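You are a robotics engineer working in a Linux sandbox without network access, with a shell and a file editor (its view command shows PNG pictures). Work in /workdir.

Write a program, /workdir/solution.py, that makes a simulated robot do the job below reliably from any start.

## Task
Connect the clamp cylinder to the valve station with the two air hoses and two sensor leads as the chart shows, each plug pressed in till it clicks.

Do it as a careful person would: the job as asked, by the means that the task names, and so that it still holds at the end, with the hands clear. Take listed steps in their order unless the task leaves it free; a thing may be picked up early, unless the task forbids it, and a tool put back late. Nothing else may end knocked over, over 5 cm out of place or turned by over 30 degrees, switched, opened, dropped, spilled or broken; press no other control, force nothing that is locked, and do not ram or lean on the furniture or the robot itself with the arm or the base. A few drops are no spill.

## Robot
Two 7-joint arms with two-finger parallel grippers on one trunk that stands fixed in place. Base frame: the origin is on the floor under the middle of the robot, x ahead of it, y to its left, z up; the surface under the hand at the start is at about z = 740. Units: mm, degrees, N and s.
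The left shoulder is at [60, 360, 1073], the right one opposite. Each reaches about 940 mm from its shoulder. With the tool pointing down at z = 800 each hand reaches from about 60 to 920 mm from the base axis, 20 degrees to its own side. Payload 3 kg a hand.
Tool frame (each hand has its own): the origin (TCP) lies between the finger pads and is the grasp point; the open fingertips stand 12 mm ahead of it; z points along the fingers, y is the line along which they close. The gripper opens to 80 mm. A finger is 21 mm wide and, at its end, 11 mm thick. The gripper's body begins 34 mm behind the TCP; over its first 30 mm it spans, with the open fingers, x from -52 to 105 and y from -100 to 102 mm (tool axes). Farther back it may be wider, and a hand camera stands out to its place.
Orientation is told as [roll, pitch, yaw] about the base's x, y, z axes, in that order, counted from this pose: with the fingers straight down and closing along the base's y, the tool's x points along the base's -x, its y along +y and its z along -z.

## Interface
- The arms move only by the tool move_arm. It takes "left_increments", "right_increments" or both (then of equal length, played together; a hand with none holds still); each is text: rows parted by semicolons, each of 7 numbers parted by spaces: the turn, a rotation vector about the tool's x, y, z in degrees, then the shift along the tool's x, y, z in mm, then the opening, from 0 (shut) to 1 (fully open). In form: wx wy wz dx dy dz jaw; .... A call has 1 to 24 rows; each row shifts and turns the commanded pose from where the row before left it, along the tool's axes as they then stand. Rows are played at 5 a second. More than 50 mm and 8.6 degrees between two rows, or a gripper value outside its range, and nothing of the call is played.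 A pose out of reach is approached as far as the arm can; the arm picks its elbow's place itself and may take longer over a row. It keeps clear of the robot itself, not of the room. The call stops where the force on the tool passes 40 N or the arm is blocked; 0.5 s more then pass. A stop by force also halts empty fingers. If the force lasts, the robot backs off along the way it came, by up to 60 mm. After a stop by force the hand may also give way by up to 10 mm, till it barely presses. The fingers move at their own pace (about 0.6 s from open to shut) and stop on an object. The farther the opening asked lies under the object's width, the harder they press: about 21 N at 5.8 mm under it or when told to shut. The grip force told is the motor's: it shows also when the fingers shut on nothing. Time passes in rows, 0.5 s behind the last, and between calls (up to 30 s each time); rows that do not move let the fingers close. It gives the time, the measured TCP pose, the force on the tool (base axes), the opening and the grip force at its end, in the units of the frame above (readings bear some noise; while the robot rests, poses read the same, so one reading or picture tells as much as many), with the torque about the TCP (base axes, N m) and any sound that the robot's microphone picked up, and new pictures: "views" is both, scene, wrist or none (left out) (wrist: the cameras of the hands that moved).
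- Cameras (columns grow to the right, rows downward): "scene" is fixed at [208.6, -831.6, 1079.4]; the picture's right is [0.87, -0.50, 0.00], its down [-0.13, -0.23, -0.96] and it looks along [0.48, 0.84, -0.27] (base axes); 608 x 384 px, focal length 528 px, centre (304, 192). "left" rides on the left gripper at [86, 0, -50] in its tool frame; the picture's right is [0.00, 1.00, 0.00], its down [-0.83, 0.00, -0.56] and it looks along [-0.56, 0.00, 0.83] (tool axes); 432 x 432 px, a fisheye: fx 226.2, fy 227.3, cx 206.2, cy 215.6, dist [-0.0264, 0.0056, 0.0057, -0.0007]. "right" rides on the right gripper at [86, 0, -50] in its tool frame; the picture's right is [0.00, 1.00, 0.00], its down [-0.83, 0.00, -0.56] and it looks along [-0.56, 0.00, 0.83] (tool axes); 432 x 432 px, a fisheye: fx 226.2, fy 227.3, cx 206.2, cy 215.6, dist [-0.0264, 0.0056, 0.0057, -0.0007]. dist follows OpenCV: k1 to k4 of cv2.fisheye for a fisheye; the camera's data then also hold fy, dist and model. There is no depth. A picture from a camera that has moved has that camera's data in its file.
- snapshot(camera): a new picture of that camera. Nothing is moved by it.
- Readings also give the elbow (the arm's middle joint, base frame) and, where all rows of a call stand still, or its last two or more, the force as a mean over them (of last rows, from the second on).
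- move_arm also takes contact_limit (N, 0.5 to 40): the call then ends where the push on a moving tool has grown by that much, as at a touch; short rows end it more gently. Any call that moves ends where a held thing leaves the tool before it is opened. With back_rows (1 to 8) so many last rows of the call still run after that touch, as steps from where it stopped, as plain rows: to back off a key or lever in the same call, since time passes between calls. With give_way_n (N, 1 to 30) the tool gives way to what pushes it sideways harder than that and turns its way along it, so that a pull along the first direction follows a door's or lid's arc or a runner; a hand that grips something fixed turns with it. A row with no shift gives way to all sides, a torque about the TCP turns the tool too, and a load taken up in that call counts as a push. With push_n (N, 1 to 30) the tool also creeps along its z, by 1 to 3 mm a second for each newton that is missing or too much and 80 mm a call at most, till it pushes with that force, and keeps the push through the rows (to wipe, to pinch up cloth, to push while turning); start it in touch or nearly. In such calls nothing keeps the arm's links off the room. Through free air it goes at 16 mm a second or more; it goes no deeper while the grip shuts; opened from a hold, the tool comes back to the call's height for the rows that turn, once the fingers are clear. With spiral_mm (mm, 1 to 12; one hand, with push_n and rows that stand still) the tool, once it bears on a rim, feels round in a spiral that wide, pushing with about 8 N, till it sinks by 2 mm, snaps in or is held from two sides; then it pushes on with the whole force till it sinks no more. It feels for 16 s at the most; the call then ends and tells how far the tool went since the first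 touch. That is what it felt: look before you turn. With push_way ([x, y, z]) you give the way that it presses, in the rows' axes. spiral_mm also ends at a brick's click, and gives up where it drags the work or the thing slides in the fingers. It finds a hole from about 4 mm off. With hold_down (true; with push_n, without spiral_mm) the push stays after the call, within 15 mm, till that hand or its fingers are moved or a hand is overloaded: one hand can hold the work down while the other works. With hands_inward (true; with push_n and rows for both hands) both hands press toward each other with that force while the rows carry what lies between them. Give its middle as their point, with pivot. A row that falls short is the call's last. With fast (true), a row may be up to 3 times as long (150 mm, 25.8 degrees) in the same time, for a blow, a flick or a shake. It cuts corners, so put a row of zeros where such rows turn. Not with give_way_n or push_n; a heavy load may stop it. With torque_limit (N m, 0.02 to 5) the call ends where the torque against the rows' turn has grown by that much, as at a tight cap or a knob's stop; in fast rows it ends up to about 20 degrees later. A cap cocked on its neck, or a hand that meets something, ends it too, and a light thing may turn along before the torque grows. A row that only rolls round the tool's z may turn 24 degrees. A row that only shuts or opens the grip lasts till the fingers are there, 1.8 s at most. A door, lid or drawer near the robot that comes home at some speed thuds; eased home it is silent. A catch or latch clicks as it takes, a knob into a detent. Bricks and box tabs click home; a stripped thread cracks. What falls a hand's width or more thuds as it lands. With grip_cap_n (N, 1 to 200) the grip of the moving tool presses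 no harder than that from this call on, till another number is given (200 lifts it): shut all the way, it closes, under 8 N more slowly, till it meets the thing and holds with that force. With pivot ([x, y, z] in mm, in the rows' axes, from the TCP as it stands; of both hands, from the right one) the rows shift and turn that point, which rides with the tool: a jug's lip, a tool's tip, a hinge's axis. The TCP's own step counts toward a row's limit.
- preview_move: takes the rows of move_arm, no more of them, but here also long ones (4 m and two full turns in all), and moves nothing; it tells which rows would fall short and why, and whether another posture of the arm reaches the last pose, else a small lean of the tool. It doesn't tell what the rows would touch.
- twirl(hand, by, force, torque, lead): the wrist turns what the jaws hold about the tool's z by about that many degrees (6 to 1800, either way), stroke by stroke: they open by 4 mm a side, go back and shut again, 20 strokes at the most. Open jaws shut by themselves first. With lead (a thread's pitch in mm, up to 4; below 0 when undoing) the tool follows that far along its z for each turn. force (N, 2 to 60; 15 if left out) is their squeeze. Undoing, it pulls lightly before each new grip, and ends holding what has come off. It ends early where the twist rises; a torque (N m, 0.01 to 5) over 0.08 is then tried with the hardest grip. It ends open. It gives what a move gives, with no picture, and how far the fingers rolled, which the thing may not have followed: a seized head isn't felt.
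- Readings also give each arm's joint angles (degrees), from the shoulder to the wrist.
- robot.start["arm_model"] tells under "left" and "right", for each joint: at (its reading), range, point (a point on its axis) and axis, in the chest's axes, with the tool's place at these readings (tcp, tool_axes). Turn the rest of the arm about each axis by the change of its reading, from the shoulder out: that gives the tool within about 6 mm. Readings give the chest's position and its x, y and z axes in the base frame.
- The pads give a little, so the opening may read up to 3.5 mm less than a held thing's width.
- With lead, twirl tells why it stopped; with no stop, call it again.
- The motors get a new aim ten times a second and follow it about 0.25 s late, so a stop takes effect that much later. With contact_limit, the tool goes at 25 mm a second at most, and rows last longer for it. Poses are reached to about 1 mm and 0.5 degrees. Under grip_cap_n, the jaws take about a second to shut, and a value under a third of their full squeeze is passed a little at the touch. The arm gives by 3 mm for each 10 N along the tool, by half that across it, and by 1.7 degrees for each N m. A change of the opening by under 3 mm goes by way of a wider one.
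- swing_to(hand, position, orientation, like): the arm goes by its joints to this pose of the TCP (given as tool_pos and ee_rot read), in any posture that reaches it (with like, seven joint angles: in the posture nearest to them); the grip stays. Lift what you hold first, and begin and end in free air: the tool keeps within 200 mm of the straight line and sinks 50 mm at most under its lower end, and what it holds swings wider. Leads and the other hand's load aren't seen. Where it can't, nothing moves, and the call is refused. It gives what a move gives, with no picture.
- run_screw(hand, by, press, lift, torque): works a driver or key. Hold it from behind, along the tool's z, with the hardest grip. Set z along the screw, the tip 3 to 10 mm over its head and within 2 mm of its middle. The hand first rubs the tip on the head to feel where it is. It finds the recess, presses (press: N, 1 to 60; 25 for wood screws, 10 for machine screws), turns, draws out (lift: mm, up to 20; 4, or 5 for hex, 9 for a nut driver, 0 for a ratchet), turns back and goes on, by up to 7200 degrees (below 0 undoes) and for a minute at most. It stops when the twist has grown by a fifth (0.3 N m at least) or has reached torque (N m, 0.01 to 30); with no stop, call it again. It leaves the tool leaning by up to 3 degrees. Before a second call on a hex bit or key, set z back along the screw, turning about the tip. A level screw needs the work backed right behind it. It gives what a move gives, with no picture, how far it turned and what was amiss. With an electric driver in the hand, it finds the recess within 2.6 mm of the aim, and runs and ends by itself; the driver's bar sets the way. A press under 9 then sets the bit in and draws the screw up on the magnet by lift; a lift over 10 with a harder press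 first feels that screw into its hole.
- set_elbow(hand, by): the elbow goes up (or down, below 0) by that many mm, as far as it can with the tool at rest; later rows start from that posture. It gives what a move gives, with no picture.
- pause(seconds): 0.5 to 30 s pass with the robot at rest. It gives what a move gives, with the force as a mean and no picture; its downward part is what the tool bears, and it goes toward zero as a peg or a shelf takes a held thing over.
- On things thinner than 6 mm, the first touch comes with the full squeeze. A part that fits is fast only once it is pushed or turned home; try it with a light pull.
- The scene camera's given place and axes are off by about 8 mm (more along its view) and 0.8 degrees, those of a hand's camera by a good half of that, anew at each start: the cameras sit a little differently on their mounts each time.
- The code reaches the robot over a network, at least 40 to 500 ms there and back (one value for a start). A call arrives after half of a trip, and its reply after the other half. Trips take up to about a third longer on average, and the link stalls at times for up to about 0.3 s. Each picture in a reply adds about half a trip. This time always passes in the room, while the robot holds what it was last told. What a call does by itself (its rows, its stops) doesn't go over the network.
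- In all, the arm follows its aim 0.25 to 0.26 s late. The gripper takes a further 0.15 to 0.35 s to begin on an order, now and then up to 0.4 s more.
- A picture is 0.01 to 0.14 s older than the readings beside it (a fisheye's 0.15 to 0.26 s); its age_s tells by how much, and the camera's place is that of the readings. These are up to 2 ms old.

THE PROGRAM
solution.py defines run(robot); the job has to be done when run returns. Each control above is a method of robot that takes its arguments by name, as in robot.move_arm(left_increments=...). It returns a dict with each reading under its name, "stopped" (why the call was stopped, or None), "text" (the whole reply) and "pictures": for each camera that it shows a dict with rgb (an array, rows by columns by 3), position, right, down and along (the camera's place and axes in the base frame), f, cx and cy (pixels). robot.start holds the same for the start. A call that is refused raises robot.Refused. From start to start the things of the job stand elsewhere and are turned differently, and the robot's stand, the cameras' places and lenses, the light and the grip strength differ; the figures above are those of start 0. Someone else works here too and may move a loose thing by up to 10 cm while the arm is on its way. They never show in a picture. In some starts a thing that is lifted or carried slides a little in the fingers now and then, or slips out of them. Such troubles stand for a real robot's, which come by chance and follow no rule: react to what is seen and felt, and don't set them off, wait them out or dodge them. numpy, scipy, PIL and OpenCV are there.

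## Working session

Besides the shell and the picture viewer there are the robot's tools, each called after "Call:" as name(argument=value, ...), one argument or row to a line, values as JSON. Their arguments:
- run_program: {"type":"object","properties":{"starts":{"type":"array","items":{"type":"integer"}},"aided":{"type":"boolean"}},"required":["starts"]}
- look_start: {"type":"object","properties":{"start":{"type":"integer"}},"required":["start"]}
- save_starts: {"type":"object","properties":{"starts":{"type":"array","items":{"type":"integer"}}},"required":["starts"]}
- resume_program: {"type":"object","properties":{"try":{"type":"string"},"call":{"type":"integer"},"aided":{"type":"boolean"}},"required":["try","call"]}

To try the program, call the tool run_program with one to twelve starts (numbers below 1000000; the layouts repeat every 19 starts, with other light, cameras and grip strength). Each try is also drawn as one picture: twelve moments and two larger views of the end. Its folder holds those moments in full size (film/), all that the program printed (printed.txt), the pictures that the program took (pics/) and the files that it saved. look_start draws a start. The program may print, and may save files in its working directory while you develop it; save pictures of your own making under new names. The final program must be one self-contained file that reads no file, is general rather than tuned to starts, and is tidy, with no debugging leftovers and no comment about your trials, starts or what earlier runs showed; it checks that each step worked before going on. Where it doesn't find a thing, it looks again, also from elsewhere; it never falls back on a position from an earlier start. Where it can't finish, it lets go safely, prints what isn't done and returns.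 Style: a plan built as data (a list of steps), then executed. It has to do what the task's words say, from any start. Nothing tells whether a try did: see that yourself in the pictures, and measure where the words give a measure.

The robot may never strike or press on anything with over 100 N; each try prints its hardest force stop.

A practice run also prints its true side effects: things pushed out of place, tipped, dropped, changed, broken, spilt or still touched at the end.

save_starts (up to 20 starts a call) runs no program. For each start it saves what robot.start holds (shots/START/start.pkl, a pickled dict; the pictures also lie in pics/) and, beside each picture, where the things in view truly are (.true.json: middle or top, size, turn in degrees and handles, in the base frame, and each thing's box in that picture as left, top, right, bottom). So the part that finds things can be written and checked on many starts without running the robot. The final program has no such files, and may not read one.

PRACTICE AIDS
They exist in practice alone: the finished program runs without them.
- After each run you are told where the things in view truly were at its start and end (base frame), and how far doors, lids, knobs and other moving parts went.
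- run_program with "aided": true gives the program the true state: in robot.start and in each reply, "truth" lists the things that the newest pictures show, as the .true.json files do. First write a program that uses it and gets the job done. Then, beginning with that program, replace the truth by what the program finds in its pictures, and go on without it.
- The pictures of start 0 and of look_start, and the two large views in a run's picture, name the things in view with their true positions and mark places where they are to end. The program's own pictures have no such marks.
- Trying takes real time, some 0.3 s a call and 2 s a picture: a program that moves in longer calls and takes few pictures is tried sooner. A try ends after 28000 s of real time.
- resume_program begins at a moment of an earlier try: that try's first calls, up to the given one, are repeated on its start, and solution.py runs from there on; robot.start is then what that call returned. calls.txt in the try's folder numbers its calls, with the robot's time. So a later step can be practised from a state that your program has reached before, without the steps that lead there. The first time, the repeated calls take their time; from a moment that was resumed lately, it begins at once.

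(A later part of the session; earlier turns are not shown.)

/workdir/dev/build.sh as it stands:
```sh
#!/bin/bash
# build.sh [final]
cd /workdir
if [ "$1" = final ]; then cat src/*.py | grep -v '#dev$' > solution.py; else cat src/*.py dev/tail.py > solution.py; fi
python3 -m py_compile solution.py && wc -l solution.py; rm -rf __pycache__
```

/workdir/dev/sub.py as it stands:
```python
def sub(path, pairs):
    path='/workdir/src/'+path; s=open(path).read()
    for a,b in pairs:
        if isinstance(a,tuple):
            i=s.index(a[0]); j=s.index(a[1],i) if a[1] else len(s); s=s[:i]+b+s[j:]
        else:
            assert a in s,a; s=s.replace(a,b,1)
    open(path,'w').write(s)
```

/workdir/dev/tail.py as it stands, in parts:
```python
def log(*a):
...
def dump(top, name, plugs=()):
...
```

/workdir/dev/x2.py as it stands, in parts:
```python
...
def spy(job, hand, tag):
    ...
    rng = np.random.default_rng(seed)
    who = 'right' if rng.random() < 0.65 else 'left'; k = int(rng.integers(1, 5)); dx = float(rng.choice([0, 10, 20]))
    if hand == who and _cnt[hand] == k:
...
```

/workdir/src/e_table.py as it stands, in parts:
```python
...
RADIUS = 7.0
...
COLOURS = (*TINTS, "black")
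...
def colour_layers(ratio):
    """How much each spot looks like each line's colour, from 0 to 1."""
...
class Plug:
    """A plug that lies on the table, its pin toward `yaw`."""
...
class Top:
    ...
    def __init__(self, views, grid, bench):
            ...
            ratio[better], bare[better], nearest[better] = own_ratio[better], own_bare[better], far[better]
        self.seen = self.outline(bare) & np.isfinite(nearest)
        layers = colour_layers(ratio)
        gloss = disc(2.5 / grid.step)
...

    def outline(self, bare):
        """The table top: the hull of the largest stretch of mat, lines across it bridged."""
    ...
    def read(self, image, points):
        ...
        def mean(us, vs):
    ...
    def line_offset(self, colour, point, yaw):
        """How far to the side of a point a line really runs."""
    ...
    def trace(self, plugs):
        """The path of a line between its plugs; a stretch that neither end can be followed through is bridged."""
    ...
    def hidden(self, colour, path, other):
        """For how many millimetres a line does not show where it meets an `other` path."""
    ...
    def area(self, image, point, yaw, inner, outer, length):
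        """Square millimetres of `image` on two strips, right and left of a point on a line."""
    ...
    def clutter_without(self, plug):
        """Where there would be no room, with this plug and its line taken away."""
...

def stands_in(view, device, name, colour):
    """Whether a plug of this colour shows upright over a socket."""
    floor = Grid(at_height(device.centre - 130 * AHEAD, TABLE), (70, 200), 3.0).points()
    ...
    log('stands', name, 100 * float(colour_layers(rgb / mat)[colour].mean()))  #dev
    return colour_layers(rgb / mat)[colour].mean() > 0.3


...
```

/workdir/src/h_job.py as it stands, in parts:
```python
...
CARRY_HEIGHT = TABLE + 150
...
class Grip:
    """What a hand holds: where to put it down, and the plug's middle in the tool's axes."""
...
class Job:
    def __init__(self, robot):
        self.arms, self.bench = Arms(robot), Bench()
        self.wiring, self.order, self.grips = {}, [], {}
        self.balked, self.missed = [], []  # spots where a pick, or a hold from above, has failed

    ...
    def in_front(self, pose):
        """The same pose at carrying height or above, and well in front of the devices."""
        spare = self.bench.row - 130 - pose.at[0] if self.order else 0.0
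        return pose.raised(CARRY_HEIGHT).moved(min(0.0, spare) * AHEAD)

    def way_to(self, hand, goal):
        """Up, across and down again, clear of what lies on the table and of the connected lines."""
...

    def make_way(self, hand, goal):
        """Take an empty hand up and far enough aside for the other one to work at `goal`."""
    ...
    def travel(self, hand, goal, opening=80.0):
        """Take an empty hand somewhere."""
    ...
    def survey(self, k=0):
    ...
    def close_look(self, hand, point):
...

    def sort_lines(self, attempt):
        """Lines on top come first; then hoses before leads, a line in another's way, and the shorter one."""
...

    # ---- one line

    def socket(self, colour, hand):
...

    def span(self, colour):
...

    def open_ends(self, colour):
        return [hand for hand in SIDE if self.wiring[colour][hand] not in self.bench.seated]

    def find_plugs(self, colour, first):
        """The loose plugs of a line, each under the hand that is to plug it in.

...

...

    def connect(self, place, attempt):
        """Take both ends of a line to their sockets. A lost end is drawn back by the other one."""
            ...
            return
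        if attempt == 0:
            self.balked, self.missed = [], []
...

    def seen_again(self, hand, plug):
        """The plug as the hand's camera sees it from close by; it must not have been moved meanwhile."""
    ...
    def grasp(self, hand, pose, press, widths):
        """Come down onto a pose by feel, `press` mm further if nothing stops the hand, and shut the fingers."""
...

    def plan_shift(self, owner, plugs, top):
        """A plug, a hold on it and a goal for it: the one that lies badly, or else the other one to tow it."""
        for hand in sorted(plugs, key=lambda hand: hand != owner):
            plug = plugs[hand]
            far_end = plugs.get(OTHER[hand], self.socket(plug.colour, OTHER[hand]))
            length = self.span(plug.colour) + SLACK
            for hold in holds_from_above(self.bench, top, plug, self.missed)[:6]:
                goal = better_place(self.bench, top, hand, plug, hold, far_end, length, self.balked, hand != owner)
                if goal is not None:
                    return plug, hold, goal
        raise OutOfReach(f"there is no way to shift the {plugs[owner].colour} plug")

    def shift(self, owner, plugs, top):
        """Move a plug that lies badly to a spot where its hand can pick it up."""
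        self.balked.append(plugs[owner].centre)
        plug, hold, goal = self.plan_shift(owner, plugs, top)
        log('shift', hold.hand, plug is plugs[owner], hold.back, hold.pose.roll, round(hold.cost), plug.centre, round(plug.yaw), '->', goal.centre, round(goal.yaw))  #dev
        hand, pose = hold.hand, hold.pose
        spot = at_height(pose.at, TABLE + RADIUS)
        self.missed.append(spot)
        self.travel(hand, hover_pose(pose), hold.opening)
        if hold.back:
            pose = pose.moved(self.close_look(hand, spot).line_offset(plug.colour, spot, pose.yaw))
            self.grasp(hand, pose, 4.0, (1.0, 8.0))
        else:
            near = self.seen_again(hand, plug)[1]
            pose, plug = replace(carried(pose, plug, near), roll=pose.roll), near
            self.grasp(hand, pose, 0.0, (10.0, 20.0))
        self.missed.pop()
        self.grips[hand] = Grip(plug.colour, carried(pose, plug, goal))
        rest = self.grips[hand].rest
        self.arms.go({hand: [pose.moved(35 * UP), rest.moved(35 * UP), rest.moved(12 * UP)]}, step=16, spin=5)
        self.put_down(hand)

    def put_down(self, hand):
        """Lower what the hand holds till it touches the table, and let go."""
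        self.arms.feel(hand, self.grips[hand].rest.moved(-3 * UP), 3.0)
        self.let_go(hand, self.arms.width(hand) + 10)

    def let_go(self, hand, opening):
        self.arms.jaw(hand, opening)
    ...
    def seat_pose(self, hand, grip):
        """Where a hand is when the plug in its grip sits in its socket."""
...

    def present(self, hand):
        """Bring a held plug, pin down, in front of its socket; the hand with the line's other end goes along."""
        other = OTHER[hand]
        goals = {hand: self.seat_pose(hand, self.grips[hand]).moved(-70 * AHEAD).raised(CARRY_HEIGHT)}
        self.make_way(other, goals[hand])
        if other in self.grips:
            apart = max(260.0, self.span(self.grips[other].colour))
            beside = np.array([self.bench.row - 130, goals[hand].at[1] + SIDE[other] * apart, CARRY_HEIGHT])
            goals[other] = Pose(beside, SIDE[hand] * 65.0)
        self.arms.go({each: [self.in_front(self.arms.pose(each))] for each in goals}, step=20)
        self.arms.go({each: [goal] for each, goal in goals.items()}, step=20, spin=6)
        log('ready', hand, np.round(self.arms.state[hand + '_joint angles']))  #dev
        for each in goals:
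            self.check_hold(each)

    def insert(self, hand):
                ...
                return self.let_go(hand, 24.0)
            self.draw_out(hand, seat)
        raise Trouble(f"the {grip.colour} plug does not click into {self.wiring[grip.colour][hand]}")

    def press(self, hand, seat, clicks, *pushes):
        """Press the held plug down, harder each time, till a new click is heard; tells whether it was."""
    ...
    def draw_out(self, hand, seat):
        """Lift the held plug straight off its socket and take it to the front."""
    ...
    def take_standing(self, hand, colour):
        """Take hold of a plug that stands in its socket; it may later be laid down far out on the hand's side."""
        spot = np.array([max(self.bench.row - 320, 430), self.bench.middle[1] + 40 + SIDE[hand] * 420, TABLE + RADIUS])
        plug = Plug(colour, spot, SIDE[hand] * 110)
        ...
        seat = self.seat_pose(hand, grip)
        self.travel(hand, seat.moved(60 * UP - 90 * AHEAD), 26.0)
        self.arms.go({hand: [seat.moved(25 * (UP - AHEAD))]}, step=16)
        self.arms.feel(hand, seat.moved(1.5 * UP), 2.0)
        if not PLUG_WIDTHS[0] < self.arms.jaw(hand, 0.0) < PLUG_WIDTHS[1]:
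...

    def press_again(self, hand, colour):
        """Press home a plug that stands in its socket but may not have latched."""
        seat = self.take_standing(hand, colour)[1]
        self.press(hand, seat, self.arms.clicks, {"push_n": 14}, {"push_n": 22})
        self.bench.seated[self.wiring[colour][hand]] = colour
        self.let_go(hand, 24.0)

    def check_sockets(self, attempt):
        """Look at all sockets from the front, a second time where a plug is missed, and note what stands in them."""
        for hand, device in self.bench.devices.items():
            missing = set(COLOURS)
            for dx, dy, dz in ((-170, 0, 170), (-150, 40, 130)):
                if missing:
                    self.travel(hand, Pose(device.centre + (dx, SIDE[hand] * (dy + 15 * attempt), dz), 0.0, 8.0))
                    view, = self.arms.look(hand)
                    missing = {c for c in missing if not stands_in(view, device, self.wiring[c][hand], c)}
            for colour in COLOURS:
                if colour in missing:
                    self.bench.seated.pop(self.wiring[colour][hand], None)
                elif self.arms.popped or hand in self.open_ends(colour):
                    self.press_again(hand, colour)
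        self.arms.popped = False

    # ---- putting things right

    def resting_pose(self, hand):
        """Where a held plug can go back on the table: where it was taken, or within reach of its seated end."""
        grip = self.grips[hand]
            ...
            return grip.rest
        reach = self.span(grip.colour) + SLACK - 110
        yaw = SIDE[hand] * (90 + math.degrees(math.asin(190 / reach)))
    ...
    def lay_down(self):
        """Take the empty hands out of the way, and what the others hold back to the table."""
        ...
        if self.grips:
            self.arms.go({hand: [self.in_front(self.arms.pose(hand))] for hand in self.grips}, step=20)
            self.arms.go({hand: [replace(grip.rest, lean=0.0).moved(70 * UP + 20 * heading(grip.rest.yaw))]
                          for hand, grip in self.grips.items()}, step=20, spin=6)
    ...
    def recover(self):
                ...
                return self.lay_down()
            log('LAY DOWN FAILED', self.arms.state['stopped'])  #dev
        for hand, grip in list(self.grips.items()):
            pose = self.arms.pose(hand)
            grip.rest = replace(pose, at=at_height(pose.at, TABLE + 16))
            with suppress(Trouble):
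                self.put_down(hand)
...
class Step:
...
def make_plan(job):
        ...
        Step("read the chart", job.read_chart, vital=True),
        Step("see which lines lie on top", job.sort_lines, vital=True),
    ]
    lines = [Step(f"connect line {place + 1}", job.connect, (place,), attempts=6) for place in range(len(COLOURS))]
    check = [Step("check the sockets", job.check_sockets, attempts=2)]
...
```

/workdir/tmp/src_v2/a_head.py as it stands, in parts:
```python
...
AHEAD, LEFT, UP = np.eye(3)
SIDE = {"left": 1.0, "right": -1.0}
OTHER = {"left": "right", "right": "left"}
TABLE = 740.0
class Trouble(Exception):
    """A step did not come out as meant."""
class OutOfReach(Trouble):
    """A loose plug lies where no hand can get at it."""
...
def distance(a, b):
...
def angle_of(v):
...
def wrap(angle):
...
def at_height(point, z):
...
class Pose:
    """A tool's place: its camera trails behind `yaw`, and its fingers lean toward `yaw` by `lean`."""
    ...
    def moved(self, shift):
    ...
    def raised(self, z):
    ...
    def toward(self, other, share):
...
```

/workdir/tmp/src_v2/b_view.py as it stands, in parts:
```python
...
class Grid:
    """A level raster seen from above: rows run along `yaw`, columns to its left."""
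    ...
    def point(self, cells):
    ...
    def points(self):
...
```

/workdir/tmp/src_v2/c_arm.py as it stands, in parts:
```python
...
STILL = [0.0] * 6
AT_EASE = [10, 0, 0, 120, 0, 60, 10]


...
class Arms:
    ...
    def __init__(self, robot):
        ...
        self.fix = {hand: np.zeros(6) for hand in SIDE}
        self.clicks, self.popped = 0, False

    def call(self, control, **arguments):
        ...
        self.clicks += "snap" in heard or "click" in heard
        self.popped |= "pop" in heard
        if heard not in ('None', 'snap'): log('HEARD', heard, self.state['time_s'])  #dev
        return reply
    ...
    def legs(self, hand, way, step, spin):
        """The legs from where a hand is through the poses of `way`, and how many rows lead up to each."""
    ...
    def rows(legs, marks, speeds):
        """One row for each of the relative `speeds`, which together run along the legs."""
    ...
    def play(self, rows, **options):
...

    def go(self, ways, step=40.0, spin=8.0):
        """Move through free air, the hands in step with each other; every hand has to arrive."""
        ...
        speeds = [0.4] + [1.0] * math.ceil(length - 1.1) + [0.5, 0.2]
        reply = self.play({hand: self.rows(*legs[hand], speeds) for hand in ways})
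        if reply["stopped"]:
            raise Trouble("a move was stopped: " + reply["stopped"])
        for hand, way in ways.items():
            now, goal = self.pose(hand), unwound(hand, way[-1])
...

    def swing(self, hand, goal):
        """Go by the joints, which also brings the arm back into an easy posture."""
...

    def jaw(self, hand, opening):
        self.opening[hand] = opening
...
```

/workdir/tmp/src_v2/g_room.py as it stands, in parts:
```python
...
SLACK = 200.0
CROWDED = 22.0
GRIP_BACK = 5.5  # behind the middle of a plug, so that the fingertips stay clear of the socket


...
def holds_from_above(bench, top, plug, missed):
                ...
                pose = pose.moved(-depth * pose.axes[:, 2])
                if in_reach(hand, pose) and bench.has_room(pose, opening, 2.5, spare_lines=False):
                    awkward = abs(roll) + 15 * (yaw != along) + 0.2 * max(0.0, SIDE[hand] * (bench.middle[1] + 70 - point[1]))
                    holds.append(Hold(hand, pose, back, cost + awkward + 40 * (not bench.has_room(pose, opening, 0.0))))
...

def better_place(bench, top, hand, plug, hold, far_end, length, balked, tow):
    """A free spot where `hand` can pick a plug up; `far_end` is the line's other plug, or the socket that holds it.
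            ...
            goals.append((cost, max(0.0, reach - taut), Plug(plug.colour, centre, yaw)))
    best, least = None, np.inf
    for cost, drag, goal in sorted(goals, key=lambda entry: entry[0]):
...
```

```bash
cd /workdir/dev; python3 - <<'E'
from sub import sub
sub('c_arm.py',[
("        self.clicks, self.popped = 0, False\n","        self.clicks, self.jolted = 0, False  # a jolt may have pulled a plug off its latch\n"),
("""        self.popped |= "pop" in heard\n""","""        self.jolted |= "pop" in heard\n"""),
("""    def go(self, ways, step=40.0, spin=8.0):""","""    def go(self, ways, step=40.0, spin=8.0, **options):"""),
("""        reply = self.play({hand: self.rows(*legs[hand], speeds) for hand in ways})
        if reply["stopped"]:
            raise Trouble("a move was stopped: " + reply["stopped"])
""","""        self.expect_free(self.play({hand: self.rows(*legs[hand], speeds) for hand in ways}, **options))
"""),
("""    def go(self, ways""",'''    def expect_free(self, reply):
        if reply["stopped"]:
            self.jolted |= "left the tool" not in reply["stopped"]
            raise Trouble(reply["stopped"])

    def go(self, ways'''),
(("    def swing(self, hand, goal):","    def jaw(self"),'''    def swing(self, hand, goal, like=AT_EASE):
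        """Go by the joints, which also puts the arm into a posture like the given one."""
        orientation = [goal.roll, -goal.lean, goal.yaw]
        self.expect_free(self.call("swing_to", hand=hand, position=goal.at.tolist(), orientation=orientation, like=list(like)))

    def tuck_elbow(self, hand):
        """Tip the elbow inward and down; only then can the wrist lean the hand far ahead close to the shoulder."""
        self.swing(hand, self.pose(hand), np.add(self.state[hand + "_joint angles"], INWARD).tolist())
        self.expect_free(self.call("set_elbow", hand=hand, by=-60))

'''),
("AT_EASE = [10, 0, 0, 120, 0, 60, 10]\n","AT_EASE = (10, 0, 0, 120, 0, 60, 10)\nINWARD = (20, 0, -20, 0, 60, 10, -40)\n"),
])
sub('e_table.py',[
("""        self.seen = self.outline(bare) & np.isfinite(nearest)
""","""        self.table = self.outline(bare)
        self.seen = self.table & np.isfinite(nearest)
"""),
])
sub('g_room.py',[
("""                if in_reach(hand, pose) and bench.has_room(pose, opening, 2.5, spare_lines=False):
""","""                way_out = [pose] + [pose.moved(LIFT * UP - d * AHEAD) for d in (40, 80) if point[0] > bench.row - 30]
                if in_reach(hand, pose) and all(bench.has_room(p, opening, 2.5, spare_lines=False) for p in way_out):
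"""),
("CROWDED = 22.0\n","CROWDED = 22.0\nLIFT = 35.0\n"),
(("def better_place(","    best, least = None"),'''def hoist_spot(bench, hand, snag):
    """The spot on the table over which one end of a line is hoisted, to draw its other end off the devices."""
    return np.array([bench.row - 230, snag[1] + SIDE[hand] * 120, TABLE + RADIUS])


def better_place(bench, top, hand, plug, hold, far_end, length, balked):
    """A free spot where `hand` can pick a plug up; `far_end` is the line's other plug, or a spot where that will be."""
    if isinstance(far_end, Plug):
        pivot, taut = far_end.centre, length + 43
        near, far = max(340, distance(pivot, plug.centre) - 60), taut + 60
    else:
        pivot, taut = at_height(far_end, plug.centre[2]), np.inf
        near, far = length - 190, length - 60
    centres = Grid(plug.centre, (300, 300), 10.0).points()
    inland = top.read(cv2.distanceTransform(top.table.astype(np.uint8), cv2.DIST_L2, 3), centres) * top.grid.step
    clutter, bearing, goals = top.clutter_without(plug), angle_of(plug.centre - pivot), []
    for centre in centres[(inland > 45) & (centres[..., 0] < bench.row - 30)]:
        reach, way = distance(centre, pivot), angle_of(centre - pivot)
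        if near <= reach <= far and abs(wrap(way - 90 * SIDE[hand])) < 80 and all(distance(centre, s) > 40 for s in balked):
            cost = distance(centre, plug.centre) + abs(reach - distance(plug.centre, pivot))
            yaw = way + np.clip(0.4 * wrap(way - bearing) + 0.5 * wrap(plug.yaw - bearing), -20, 20)
            goals.append((cost, max(0.0, reach - taut), Plug(plug.colour, centre, yaw)))
'''),
])
sub('h_job.py',[
("""        self.wiring, self.order, self.grips = {}, [], {}
""","""        self.wiring, self.grips, self.tries = {}, {}, dict.fromkeys(COLOURS, 0)
"""),
("if self.order else 0.0","if self.wiring else 0.0"),
("""    def way_to(self, hand, goal):""",'''    def waiting_pose(self, hand, y):
        return Pose(np.array([self.bench.row - 130, y, CARRY_HEIGHT]), -SIDE[hand] * 65.0)

    def way_to(self, hand, goal):'''),
(("    def sort_lines(self","    # ---- one line"),""),
("""    def open_ends(self, colour):""",'''    def length(self, colour):
        return self.span(colour) + SLACK

    def open_ends(self, colour):'''),
("""    def find_plugs(self, colour, first):""",'''    def next_line(self, waiting, lookout):
        """A line on which no other lies; rather one that is begun, a hose, and one whose plugs lie free."""
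        top = self.survey(lookout)
        plugs = {colour: top.plugs(colour)[:len(self.open_ends(colour))] for colour in waiting}
        paths = {colour: top.trace(plugs[colour]) for colour in waiting}
        costs = {c: 3 * len(self.open_ends(c)) - 3 * (self.wiring[c]["left"] in AIR) + 10 * (self.tries[c] // 5)
                 + 4 * (len(self.open_ends(c)) - len(plugs[c])) for c in waiting}
        for a, b in itertools.permutations(waiting, 2):
            costs[a] += 10 * (top.hidden(a, paths[a], paths[b]) > max(3.0, top.hidden(b, paths[b], paths[a])))
            costs[a] += any(top.area(top.layers[b], plug.centre, plug.yaw, 9, 23, 10) > CROWDED for plug in plugs[a])
        log('costs', costs); dump(top, 'sort', sum(plugs.values(), []))  #dev
        return min(sorted(waiting, key=self.span), key=costs.get)

    def find_plugs(self, colour, first):'''),
(("    def connect(self, place, attempt):","        if attempt == 0:"),'''    def connect(self, attempt):
        """Take both ends of the next line to their sockets. A lost end is drawn back by the other one."""
        waiting = [colour for colour in COLOURS if self.open_ends(colour)]
        if not waiting:
            return
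        colour = self.next_line(waiting, attempt // 2)
        ends = self.open_ends(colour)
        self.tries[colour] += 1
'''),
(("    def plan_shift(self","    def put_down("),'''    def plan_shift(self, owner, plugs, top):
        """A plug, a hold on it and a goal for it: the one that lies badly, or else the other one, to hoist it by."""
        for hand in sorted(plugs, key=lambda hand: hand != owner):
            plug, length = plugs[hand], self.length(plugs[hand].colour)
            far_end = plugs.get(OTHER[hand], self.socket(plug.colour, OTHER[hand]))
            if hand != owner:
                far_end, length = hoist_spot(self.bench, hand, far_end.centre), length + 100
            for hold in holds_from_above(self.bench, top, plug, self.missed)[:6]:
                goal = better_place(self.bench, top, hand, plug, hold, far_end, length, self.balked)
                if goal is not None:
                    return plug, hold, goal
        raise OutOfReach(f"there is no way to shift the {plugs[owner].colour} plug")

    def shift(self, owner, plugs, top):
        """Move a plug that lies badly to a spot where its hand can pick it up."""
        self.balked.append(plugs[owner].centre)
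        plug, hold, goal = self.plan_shift(owner, plugs, top)
        log('shift', hold.hand, plug is plugs[owner], hold.back, hold.pose.roll, round(hold.cost), plug.centre, round(plug.yaw), '->', goal.centre, round(goal.yaw))  #dev
        hand, pose, hoisting = hold.hand, hold.pose, plug is not plugs[owner]
        spot = at_height(pose.at, TABLE + RADIUS)
        self.missed.append(spot)
        self.travel(hand, hover_pose(pose), hold.opening)
        if hold.back:
            pose = pose.moved(self.close_look(hand, spot).line_offset(plug.colour, spot, pose.yaw))
            self.grasp(hand, pose, 4.0, (1.0, 8.0))
        else:
            near = self.seen_again(hand, plug)[1]
            pose, plug = replace(carried(pose, plug, near), roll=pose.roll), near
            self.grasp(hand, pose, 0.0, (10.0, 20.0))
        self.missed.pop()
        rest = carried(pose, plug, goal)
        self.grips[hand] = Grip(plug.colour, rest)
        self.make_way(OTHER[hand], rest)
        way = [pose.moved(LIFT * UP), pose.moved(LIFT * UP + min(0.0, self.bench.row - 110 - spot[0]) * AHEAD)]
        if hoisting:
            self.drag(hand, way)
            self.hoist(hand, hoist_spot(self.bench, OTHER[owner], plugs[owner].centre), self.length(plug.colour) - hold.back)
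        self.drag(hand, way * (not hoisting) + [rest.moved(LIFT * UP), rest.moved(12 * UP)])
        self.put_down(hand)

    def drag(self, hand, way):
        """Move the end of a line that may catch on something; a pull of a few newtons ends the move."""
        self.arms.go({hand: way}, step=16, spin=5, contact_limit=7.0)

    def hoist(self, hand, spot, length):
        """Lift a line over a spot till its far end swings clear, and then carry it out toward where it is to lie."""
        rest = replace(self.grips[hand].rest, lean=0.0)
        peak = replace(rest, at=spot + length * UP)
        while not in_reach(hand, peak) and peak.at[2] > CARRY_HEIGHT + 50:
            peak = peak.toward(rest, 0.05)
        self.make_way(OTHER[hand], peak)
        self.drag(hand, [replace(self.in_front(self.arms.pose(hand)), lean=0.0), peak, rest.moved(0.4 * length * UP)])

'''),
(("    def present(self, hand):","        log('ready'"),'''    def present(self, hand):
        """Bring a held plug, pin down, in front of its socket; the hand with the line's other end goes along."""
        other = OTHER[hand]
        ready = self.seat_pose(hand, self.grips[hand]).moved(-70 * AHEAD).raised(CARRY_HEIGHT)
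        goals = {hand: self.waiting_pose(hand, ready.at[1])}
        self.make_way(other, ready)
        if other in self.grips:
            goals[other] = self.waiting_pose(other, ready.at[1] + SIDE[other] * max(260.0, self.span(self.grips[other].colour)))
        self.arms.go({each: [self.in_front(self.arms.pose(each))] for each in goals}, step=20)
        self.arms.go({each: [goal] for each, goal in goals.items()}, step=20, spin=6)
        self.arms.tuck_elbow(hand)
        self.arms.go({hand: [ready]}, step=20, spin=6)
'''),
("max(self.bench.row - 320, 430)","max(self.bench.row - 260, 430)"),
("""        self.travel(hand, seat.moved(60 * UP - 90 * AHEAD), 26.0)
        self.arms.go({hand: [seat.moved(25 * (UP - AHEAD))]}, step=16)
""","""        self.travel(hand, self.waiting_pose(hand, seat.at[1]), 26.0)
        self.arms.tuck_elbow(hand)
        self.arms.go({hand: [seat.moved(60 * UP - 90 * AHEAD), seat.moved(25 * (UP - AHEAD))]}, step=16, spin=6)
"""),
("""        self.draw_out(hand, seat)
        self.lay_down()
""","""        self.draw_out(hand, seat)
        self.hoist(hand, hoist_spot(self.bench, hand, self.socket(colour, OTHER[hand])), self.length(colour))
        self.lay_down()
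"""),
("elif self.arms.popped or","elif self.arms.jolted or"),
("        self.arms.popped = False\n","        self.arms.jolted = False\n"),
("reach = self.span(grip.colour) + SLACK - 110","reach = self.length(grip.colour) - 110"),
("""            self.arms.go({hand: [self.in_front(self.arms.pose(hand))] for hand in self.grips}, step=20)
""","""            self.arms.go({hand: [replace(self.in_front(self.arms.pose(hand)), lean=0.0)] for hand in self.grips}, step=20, spin=6)
"""),
("""        Step("see which lines lie on top", job.sort_lines, vital=True),
""",""),
("""job.connect, (place,), attempts=6)""","""job.connect, attempts=6)"""),
])
E
cd ..; W=200 dev/lg.sh 015_start52 | grep -v -E '^(ready|lies|stands|spy)' | sed -n '/FORCED/,$p' | head -48
```

```text
FORCED DROP right 3 20.0
TROUBLE 387.4 the plug has slipped from the right hand
===== connect line 3 1 398.4
plugs black [([ 732., -202.]), -178, 0.8)]
TROUBLE 433.3 the right hand did not get hold
===== connect line 3 2 446.3
plugs black []
plugs black [([ 730., -208.]), 164, 0.7)]
TROUBLE 487.1 the right hand did not get hold
===== connect line 3 3 499.9
plugs black []
plugs black [([ 745., -209.]), -16, 0.7)]
TROUBLE 541.0 the right hand did not get hold
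===== connect line 3 4 554.0
plugs black [([ 745., -211.]), -16, 0.7)]
TROUBLE 588.5 the right hand did not get hold
===== connect line 3 5 601.5
plugs black [([ 746., -211.]), -16, 0.7)]
TROUBLE 637.0 the right hand did not get hold
===== connect line 4 0 650.0
plugs yellow [([ 505., -246.]), -84, 0.9), ([458., 270.]), 96, 0.9)]
close left ([457.8, 270.5]), 96, 1.0)
grasp left -0.1 13.5
close right ([ 507.0, -249.7]), -80, 1.1)
grasp right -0.1 13.1
contact left [0.3, 0.1, 7.4]
push 14 [1.9, 0.3, -2.1] 1 [-0.9, -0.3, -0.4] 13.2
contact right [-0.1, -0.1, 7.6]
push 14 [-0.5, -0.3, -1.3] 1 [-0.1, 0.6, 1.6] 13.1 )
===== check the sockets 0 756.6
===== connect line 1 0 769.3
===== connect line 2 0 769.3
===== connect line 3 0 769.3
plugs black [([ 728., -274.]), 162, 0.7)]
standing left black [0.3, 0.2, 2.0] 13.1
HEARD pop 805.3
SHORT left Pose(at=[436.7, 349.7, 815.9]), yaw=-69.8, lean=-8.8, roll=0.2) Pose(at=[431.8, 364.7, 776. ]), yaw=-70.0, lean=-45.0, roll=0.0) [35.3, 32.4, -34.7, 124.3, -162.1, -33.1, 99.0]
TROUBLE 821.6 the left hand fell short of its goal
SHORT left Pose(at=[436. , 350.3, 820.7]), yaw=-69.8, lean=-8.5, roll=0.6) Pose(at=[437. , 349.8, 890. ]), yaw=-69.8, lean=-8.8, roll=0.2) [35.7, 31.3, -35.3, 124.9, -162.3, -33.0, 99.0]
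LAY DOWN FAILED None
SHORT left Pose(at=[435.2, 349.7, 826.4]), yaw=-70.1, lean=-8.1, roll=0.9) Pose(at=[436. , 350.3, 890. ]), yaw=-69.8, lean=-8.5, roll=0.6) [36.2, 30.1, -35.8, 125.6, -162.8, -32.9, 98.9]
LAY DOWN FAILED None
SHORT left Pose(at=[433.8, 350.7, 832. ]), yaw=-70.1, lean=-7.8, roll=1.3) Pose(at=[435.2, 349.8, 890. ]), yaw=-70.1, lean=-8.1, roll=0.9) [36.8, 28.9, -36.4, 126.3, -163.2, -32.8, 98.9]
LAY DOWN FAILED None
SHORT left Pose(at=[431.6, 352.6, 841. ]), yaw=-70.0, lean=-7.4, roll=1.9) Pose(at=[433.2, 352. , 920. ]), yaw=-70.1, lean=-8.0, roll=1.5) [39.5, 27.7, -39.9, 127.6, -161.8, -33.0, 97.1]
===== connect line 3 1 853.9
plugs black [([434., 363.]), 108, 0.8), ([565., -18.]), -64, 0.7)]
shift right True 0 -5 45 [564.7, -18.5] -64 -> [524.7, -28.5] -76
```

```bash
cd /workdir; grep stands runs/015_start52/log.txt | head -12 | tr '\n' ';'; grep -h stands runs/015_start*/log.txt | awk '{print int($3/10)*10}' | sort -n | uniq -c | tr '\n' ';'; cd dev; python3 - <<'E'
from sub import sub
sub('h_job.py',[
("costs = {c: 3 * len(self.open_ends(c))","costs = {c: 4 * len(self.open_ends(c))"),
("        hand, pose, hoisting = hold.hand, hold.pose, plug is not plugs[owner]\n","        hand, pose, by_other_end = hold.hand, hold.pose, plug is not plugs[owner]\n"),
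(("        way = [pose.moved(LIFT * UP)","        self.put_down(hand)\n\n    def drag"),'''        self.drag(hand, [pose.moved(LIFT * UP), pose.moved(LIFT * UP + min(0.0, self.bench.row - 110 - spot[0]) * AHEAD)])
        if by_other_end:
            self.hoist(hand, hoist_spot(self.bench, OTHER[owner], plugs[owner].centre), self.length(plug.colour) - hold.back)
        self.drag(hand, [rest.moved(LIFT * UP), rest.moved(12 * UP)])
'''),
("""                far_end, length = hoist_spot(self.bench, hand, far_end.centre), length + 100
""","""                far_end = hoist_spot(self.bench, hand, far_end.centre)
                length += 100  # a loose line is laid out straighter than one with a seated end
"""),
(("    def check_sockets(self","    # ---- putting things right"),'''    def check_sockets(self, attempt):
        """Look at all sockets from the front, a second time where a plug is missed, and note what stands in them."""
        for hand, device in self.bench.devices.items():
            shares = dict.fromkeys(COLOURS, 0.0)
            for dx, dy, dz in ((-170, 0, 170), (-150, 40, 130)):
                if min(shares.values()) < 0.3:
                    self.travel(hand, Pose(device.centre + (dx, SIDE[hand] * (dy + 15 * attempt), dz), 0.0, 8.0))
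                    view, = self.arms.look(hand)
                    shares = {c: max(shares[c], standing_share(view, device, self.wiring[c][hand], c)) for c in COLOURS}
            for colour, share in shares.items():
                if hand in self.open_ends(colour):
                    if share > 0.6:
                        self.try_pressing(hand, colour)
                elif share < 0.3:
                    del self.bench.seated[self.wiring[colour][hand]]
                elif self.arms.jolted:
                    self.try_pressing(hand, colour)
        self.arms.jolted = False

'''),
(("    def press_again(self","    def check_sockets"),'''    def press_again(self, hand, colour):
        """Press home a plug that seems to stand in its socket but may not have latched."""
        try:
            seat = self.take_standing(hand, colour)[1]
            self.press(hand, seat, self.arms.clicks, {"push_n": 14}, {"push_n": 22})
            self.bench.seated[self.wiring[colour][hand]] = colour
        except Trouble:
            self.bench.seated.pop(self.wiring[colour][hand], None)
        self.let_go(hand, 24.0)

'''),
("self.try_pressing(","self.press_again("),("self.try_pressing(","self.press_again("),
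("""            log('LAY DOWN FAILED', self.arms.state['stopped'])  #dev
""","""            log('LAY DOWN FAILED', self.arms.state['stopped'])  #dev
            for hand in self.grips:
                with suppress(Trouble):
                    self.arms.swing(hand, replace(self.in_front(self.arms.pose(hand)), lean=0.0))
"""),
])
sub('e_table.py',[
("""def stands_in(view, device, name, colour):
    \"\"\"Whether a plug of this colour shows upright over a socket.\"\"\"""","""def standing_share(view, device, name, colour):
    \"\"\"How much of a plug of this colour shows upright over a socket, from 0 to 1.\"\"\""""),
("    return colour_layers(rgb / mat)[colour].mean() > 0.3\n","    return float(colour_layers(rgb / mat)[colour].mean())\n"),
])
E
sed -n '/def check_sockets/,/putting things/p' ../src/h_job.py
```

```text
stands B 92.8;stands X1 0.0;stands A 89.1;stands X2 100.0;stands X1 0.0;stands P2 93.4;stands S2 0.0;stands P1 86.2;stands S1 40.9;stands S2 0.0;stands B 90.7;stands X1 0.0;    144 0;      1 40;      2 50;      8 60;     15 70;     48 80;    160 90;     22 100;    def check_sockets(self, attempt):
        """Look at all sockets from the front, a second time where a plug is missed, and note what stands in them."""
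        for hand, device in self.bench.devices.items():
            shares = dict.fromkeys(COLOURS, 0.0)
            for dx, dy, dz in ((-170, 0, 170), (-150, 40, 130)):
                if min(shares.values()) < 0.3:
                    self.travel(hand, Pose(device.centre + (dx, SIDE[hand] * (dy + 15 * attempt), dz), 0.0, 8.0))
                    view, = self.arms.look(hand)
                    shares = {c: max(shares[c], standing_share(view, device, self.wiring[c][hand], c)) for c in COLOURS}
            for colour, share in shares.items():
                if hand in self.open_ends(colour):
                    if share > 0.6:
                        self.press_again(hand, colour)
                elif share < 0.3:
                    del self.bench.seated[self.wiring[colour][hand]]
                elif self.arms.jolted:
                    self.press_again(hand, colour)
        self.arms.jolted = False

    # ---- putting things right
```

```bash
cd /workdir/dev; python3 - <<'E'
from sub import sub
sub('h_job.py',[
("""        try:
            seat = self.take_standing(hand, colour)[1]""","""        with suppress(Trouble):
            seat = self.take_standing(hand, colour)[1]"""),
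("""        except Trouble:
            self.bench.seated.pop(self.wiring[colour][hand], None)
""",""),
])
E
sed -i "s/rng.random() < 0.65/rng.random() < 0.45/; s/rng.choice(\[0, 10, 20\])/rng.choice([15, 20, 25])/" x2.py; cd ..; dev/build.sh; cat dev/x2.py >> solution.py; python3 -m py_compile solution.py; python3 -m pyflakes solution.py 2>&1 | head
```

```text
1408 solution.py
python3.13: No module named pyflakes
```

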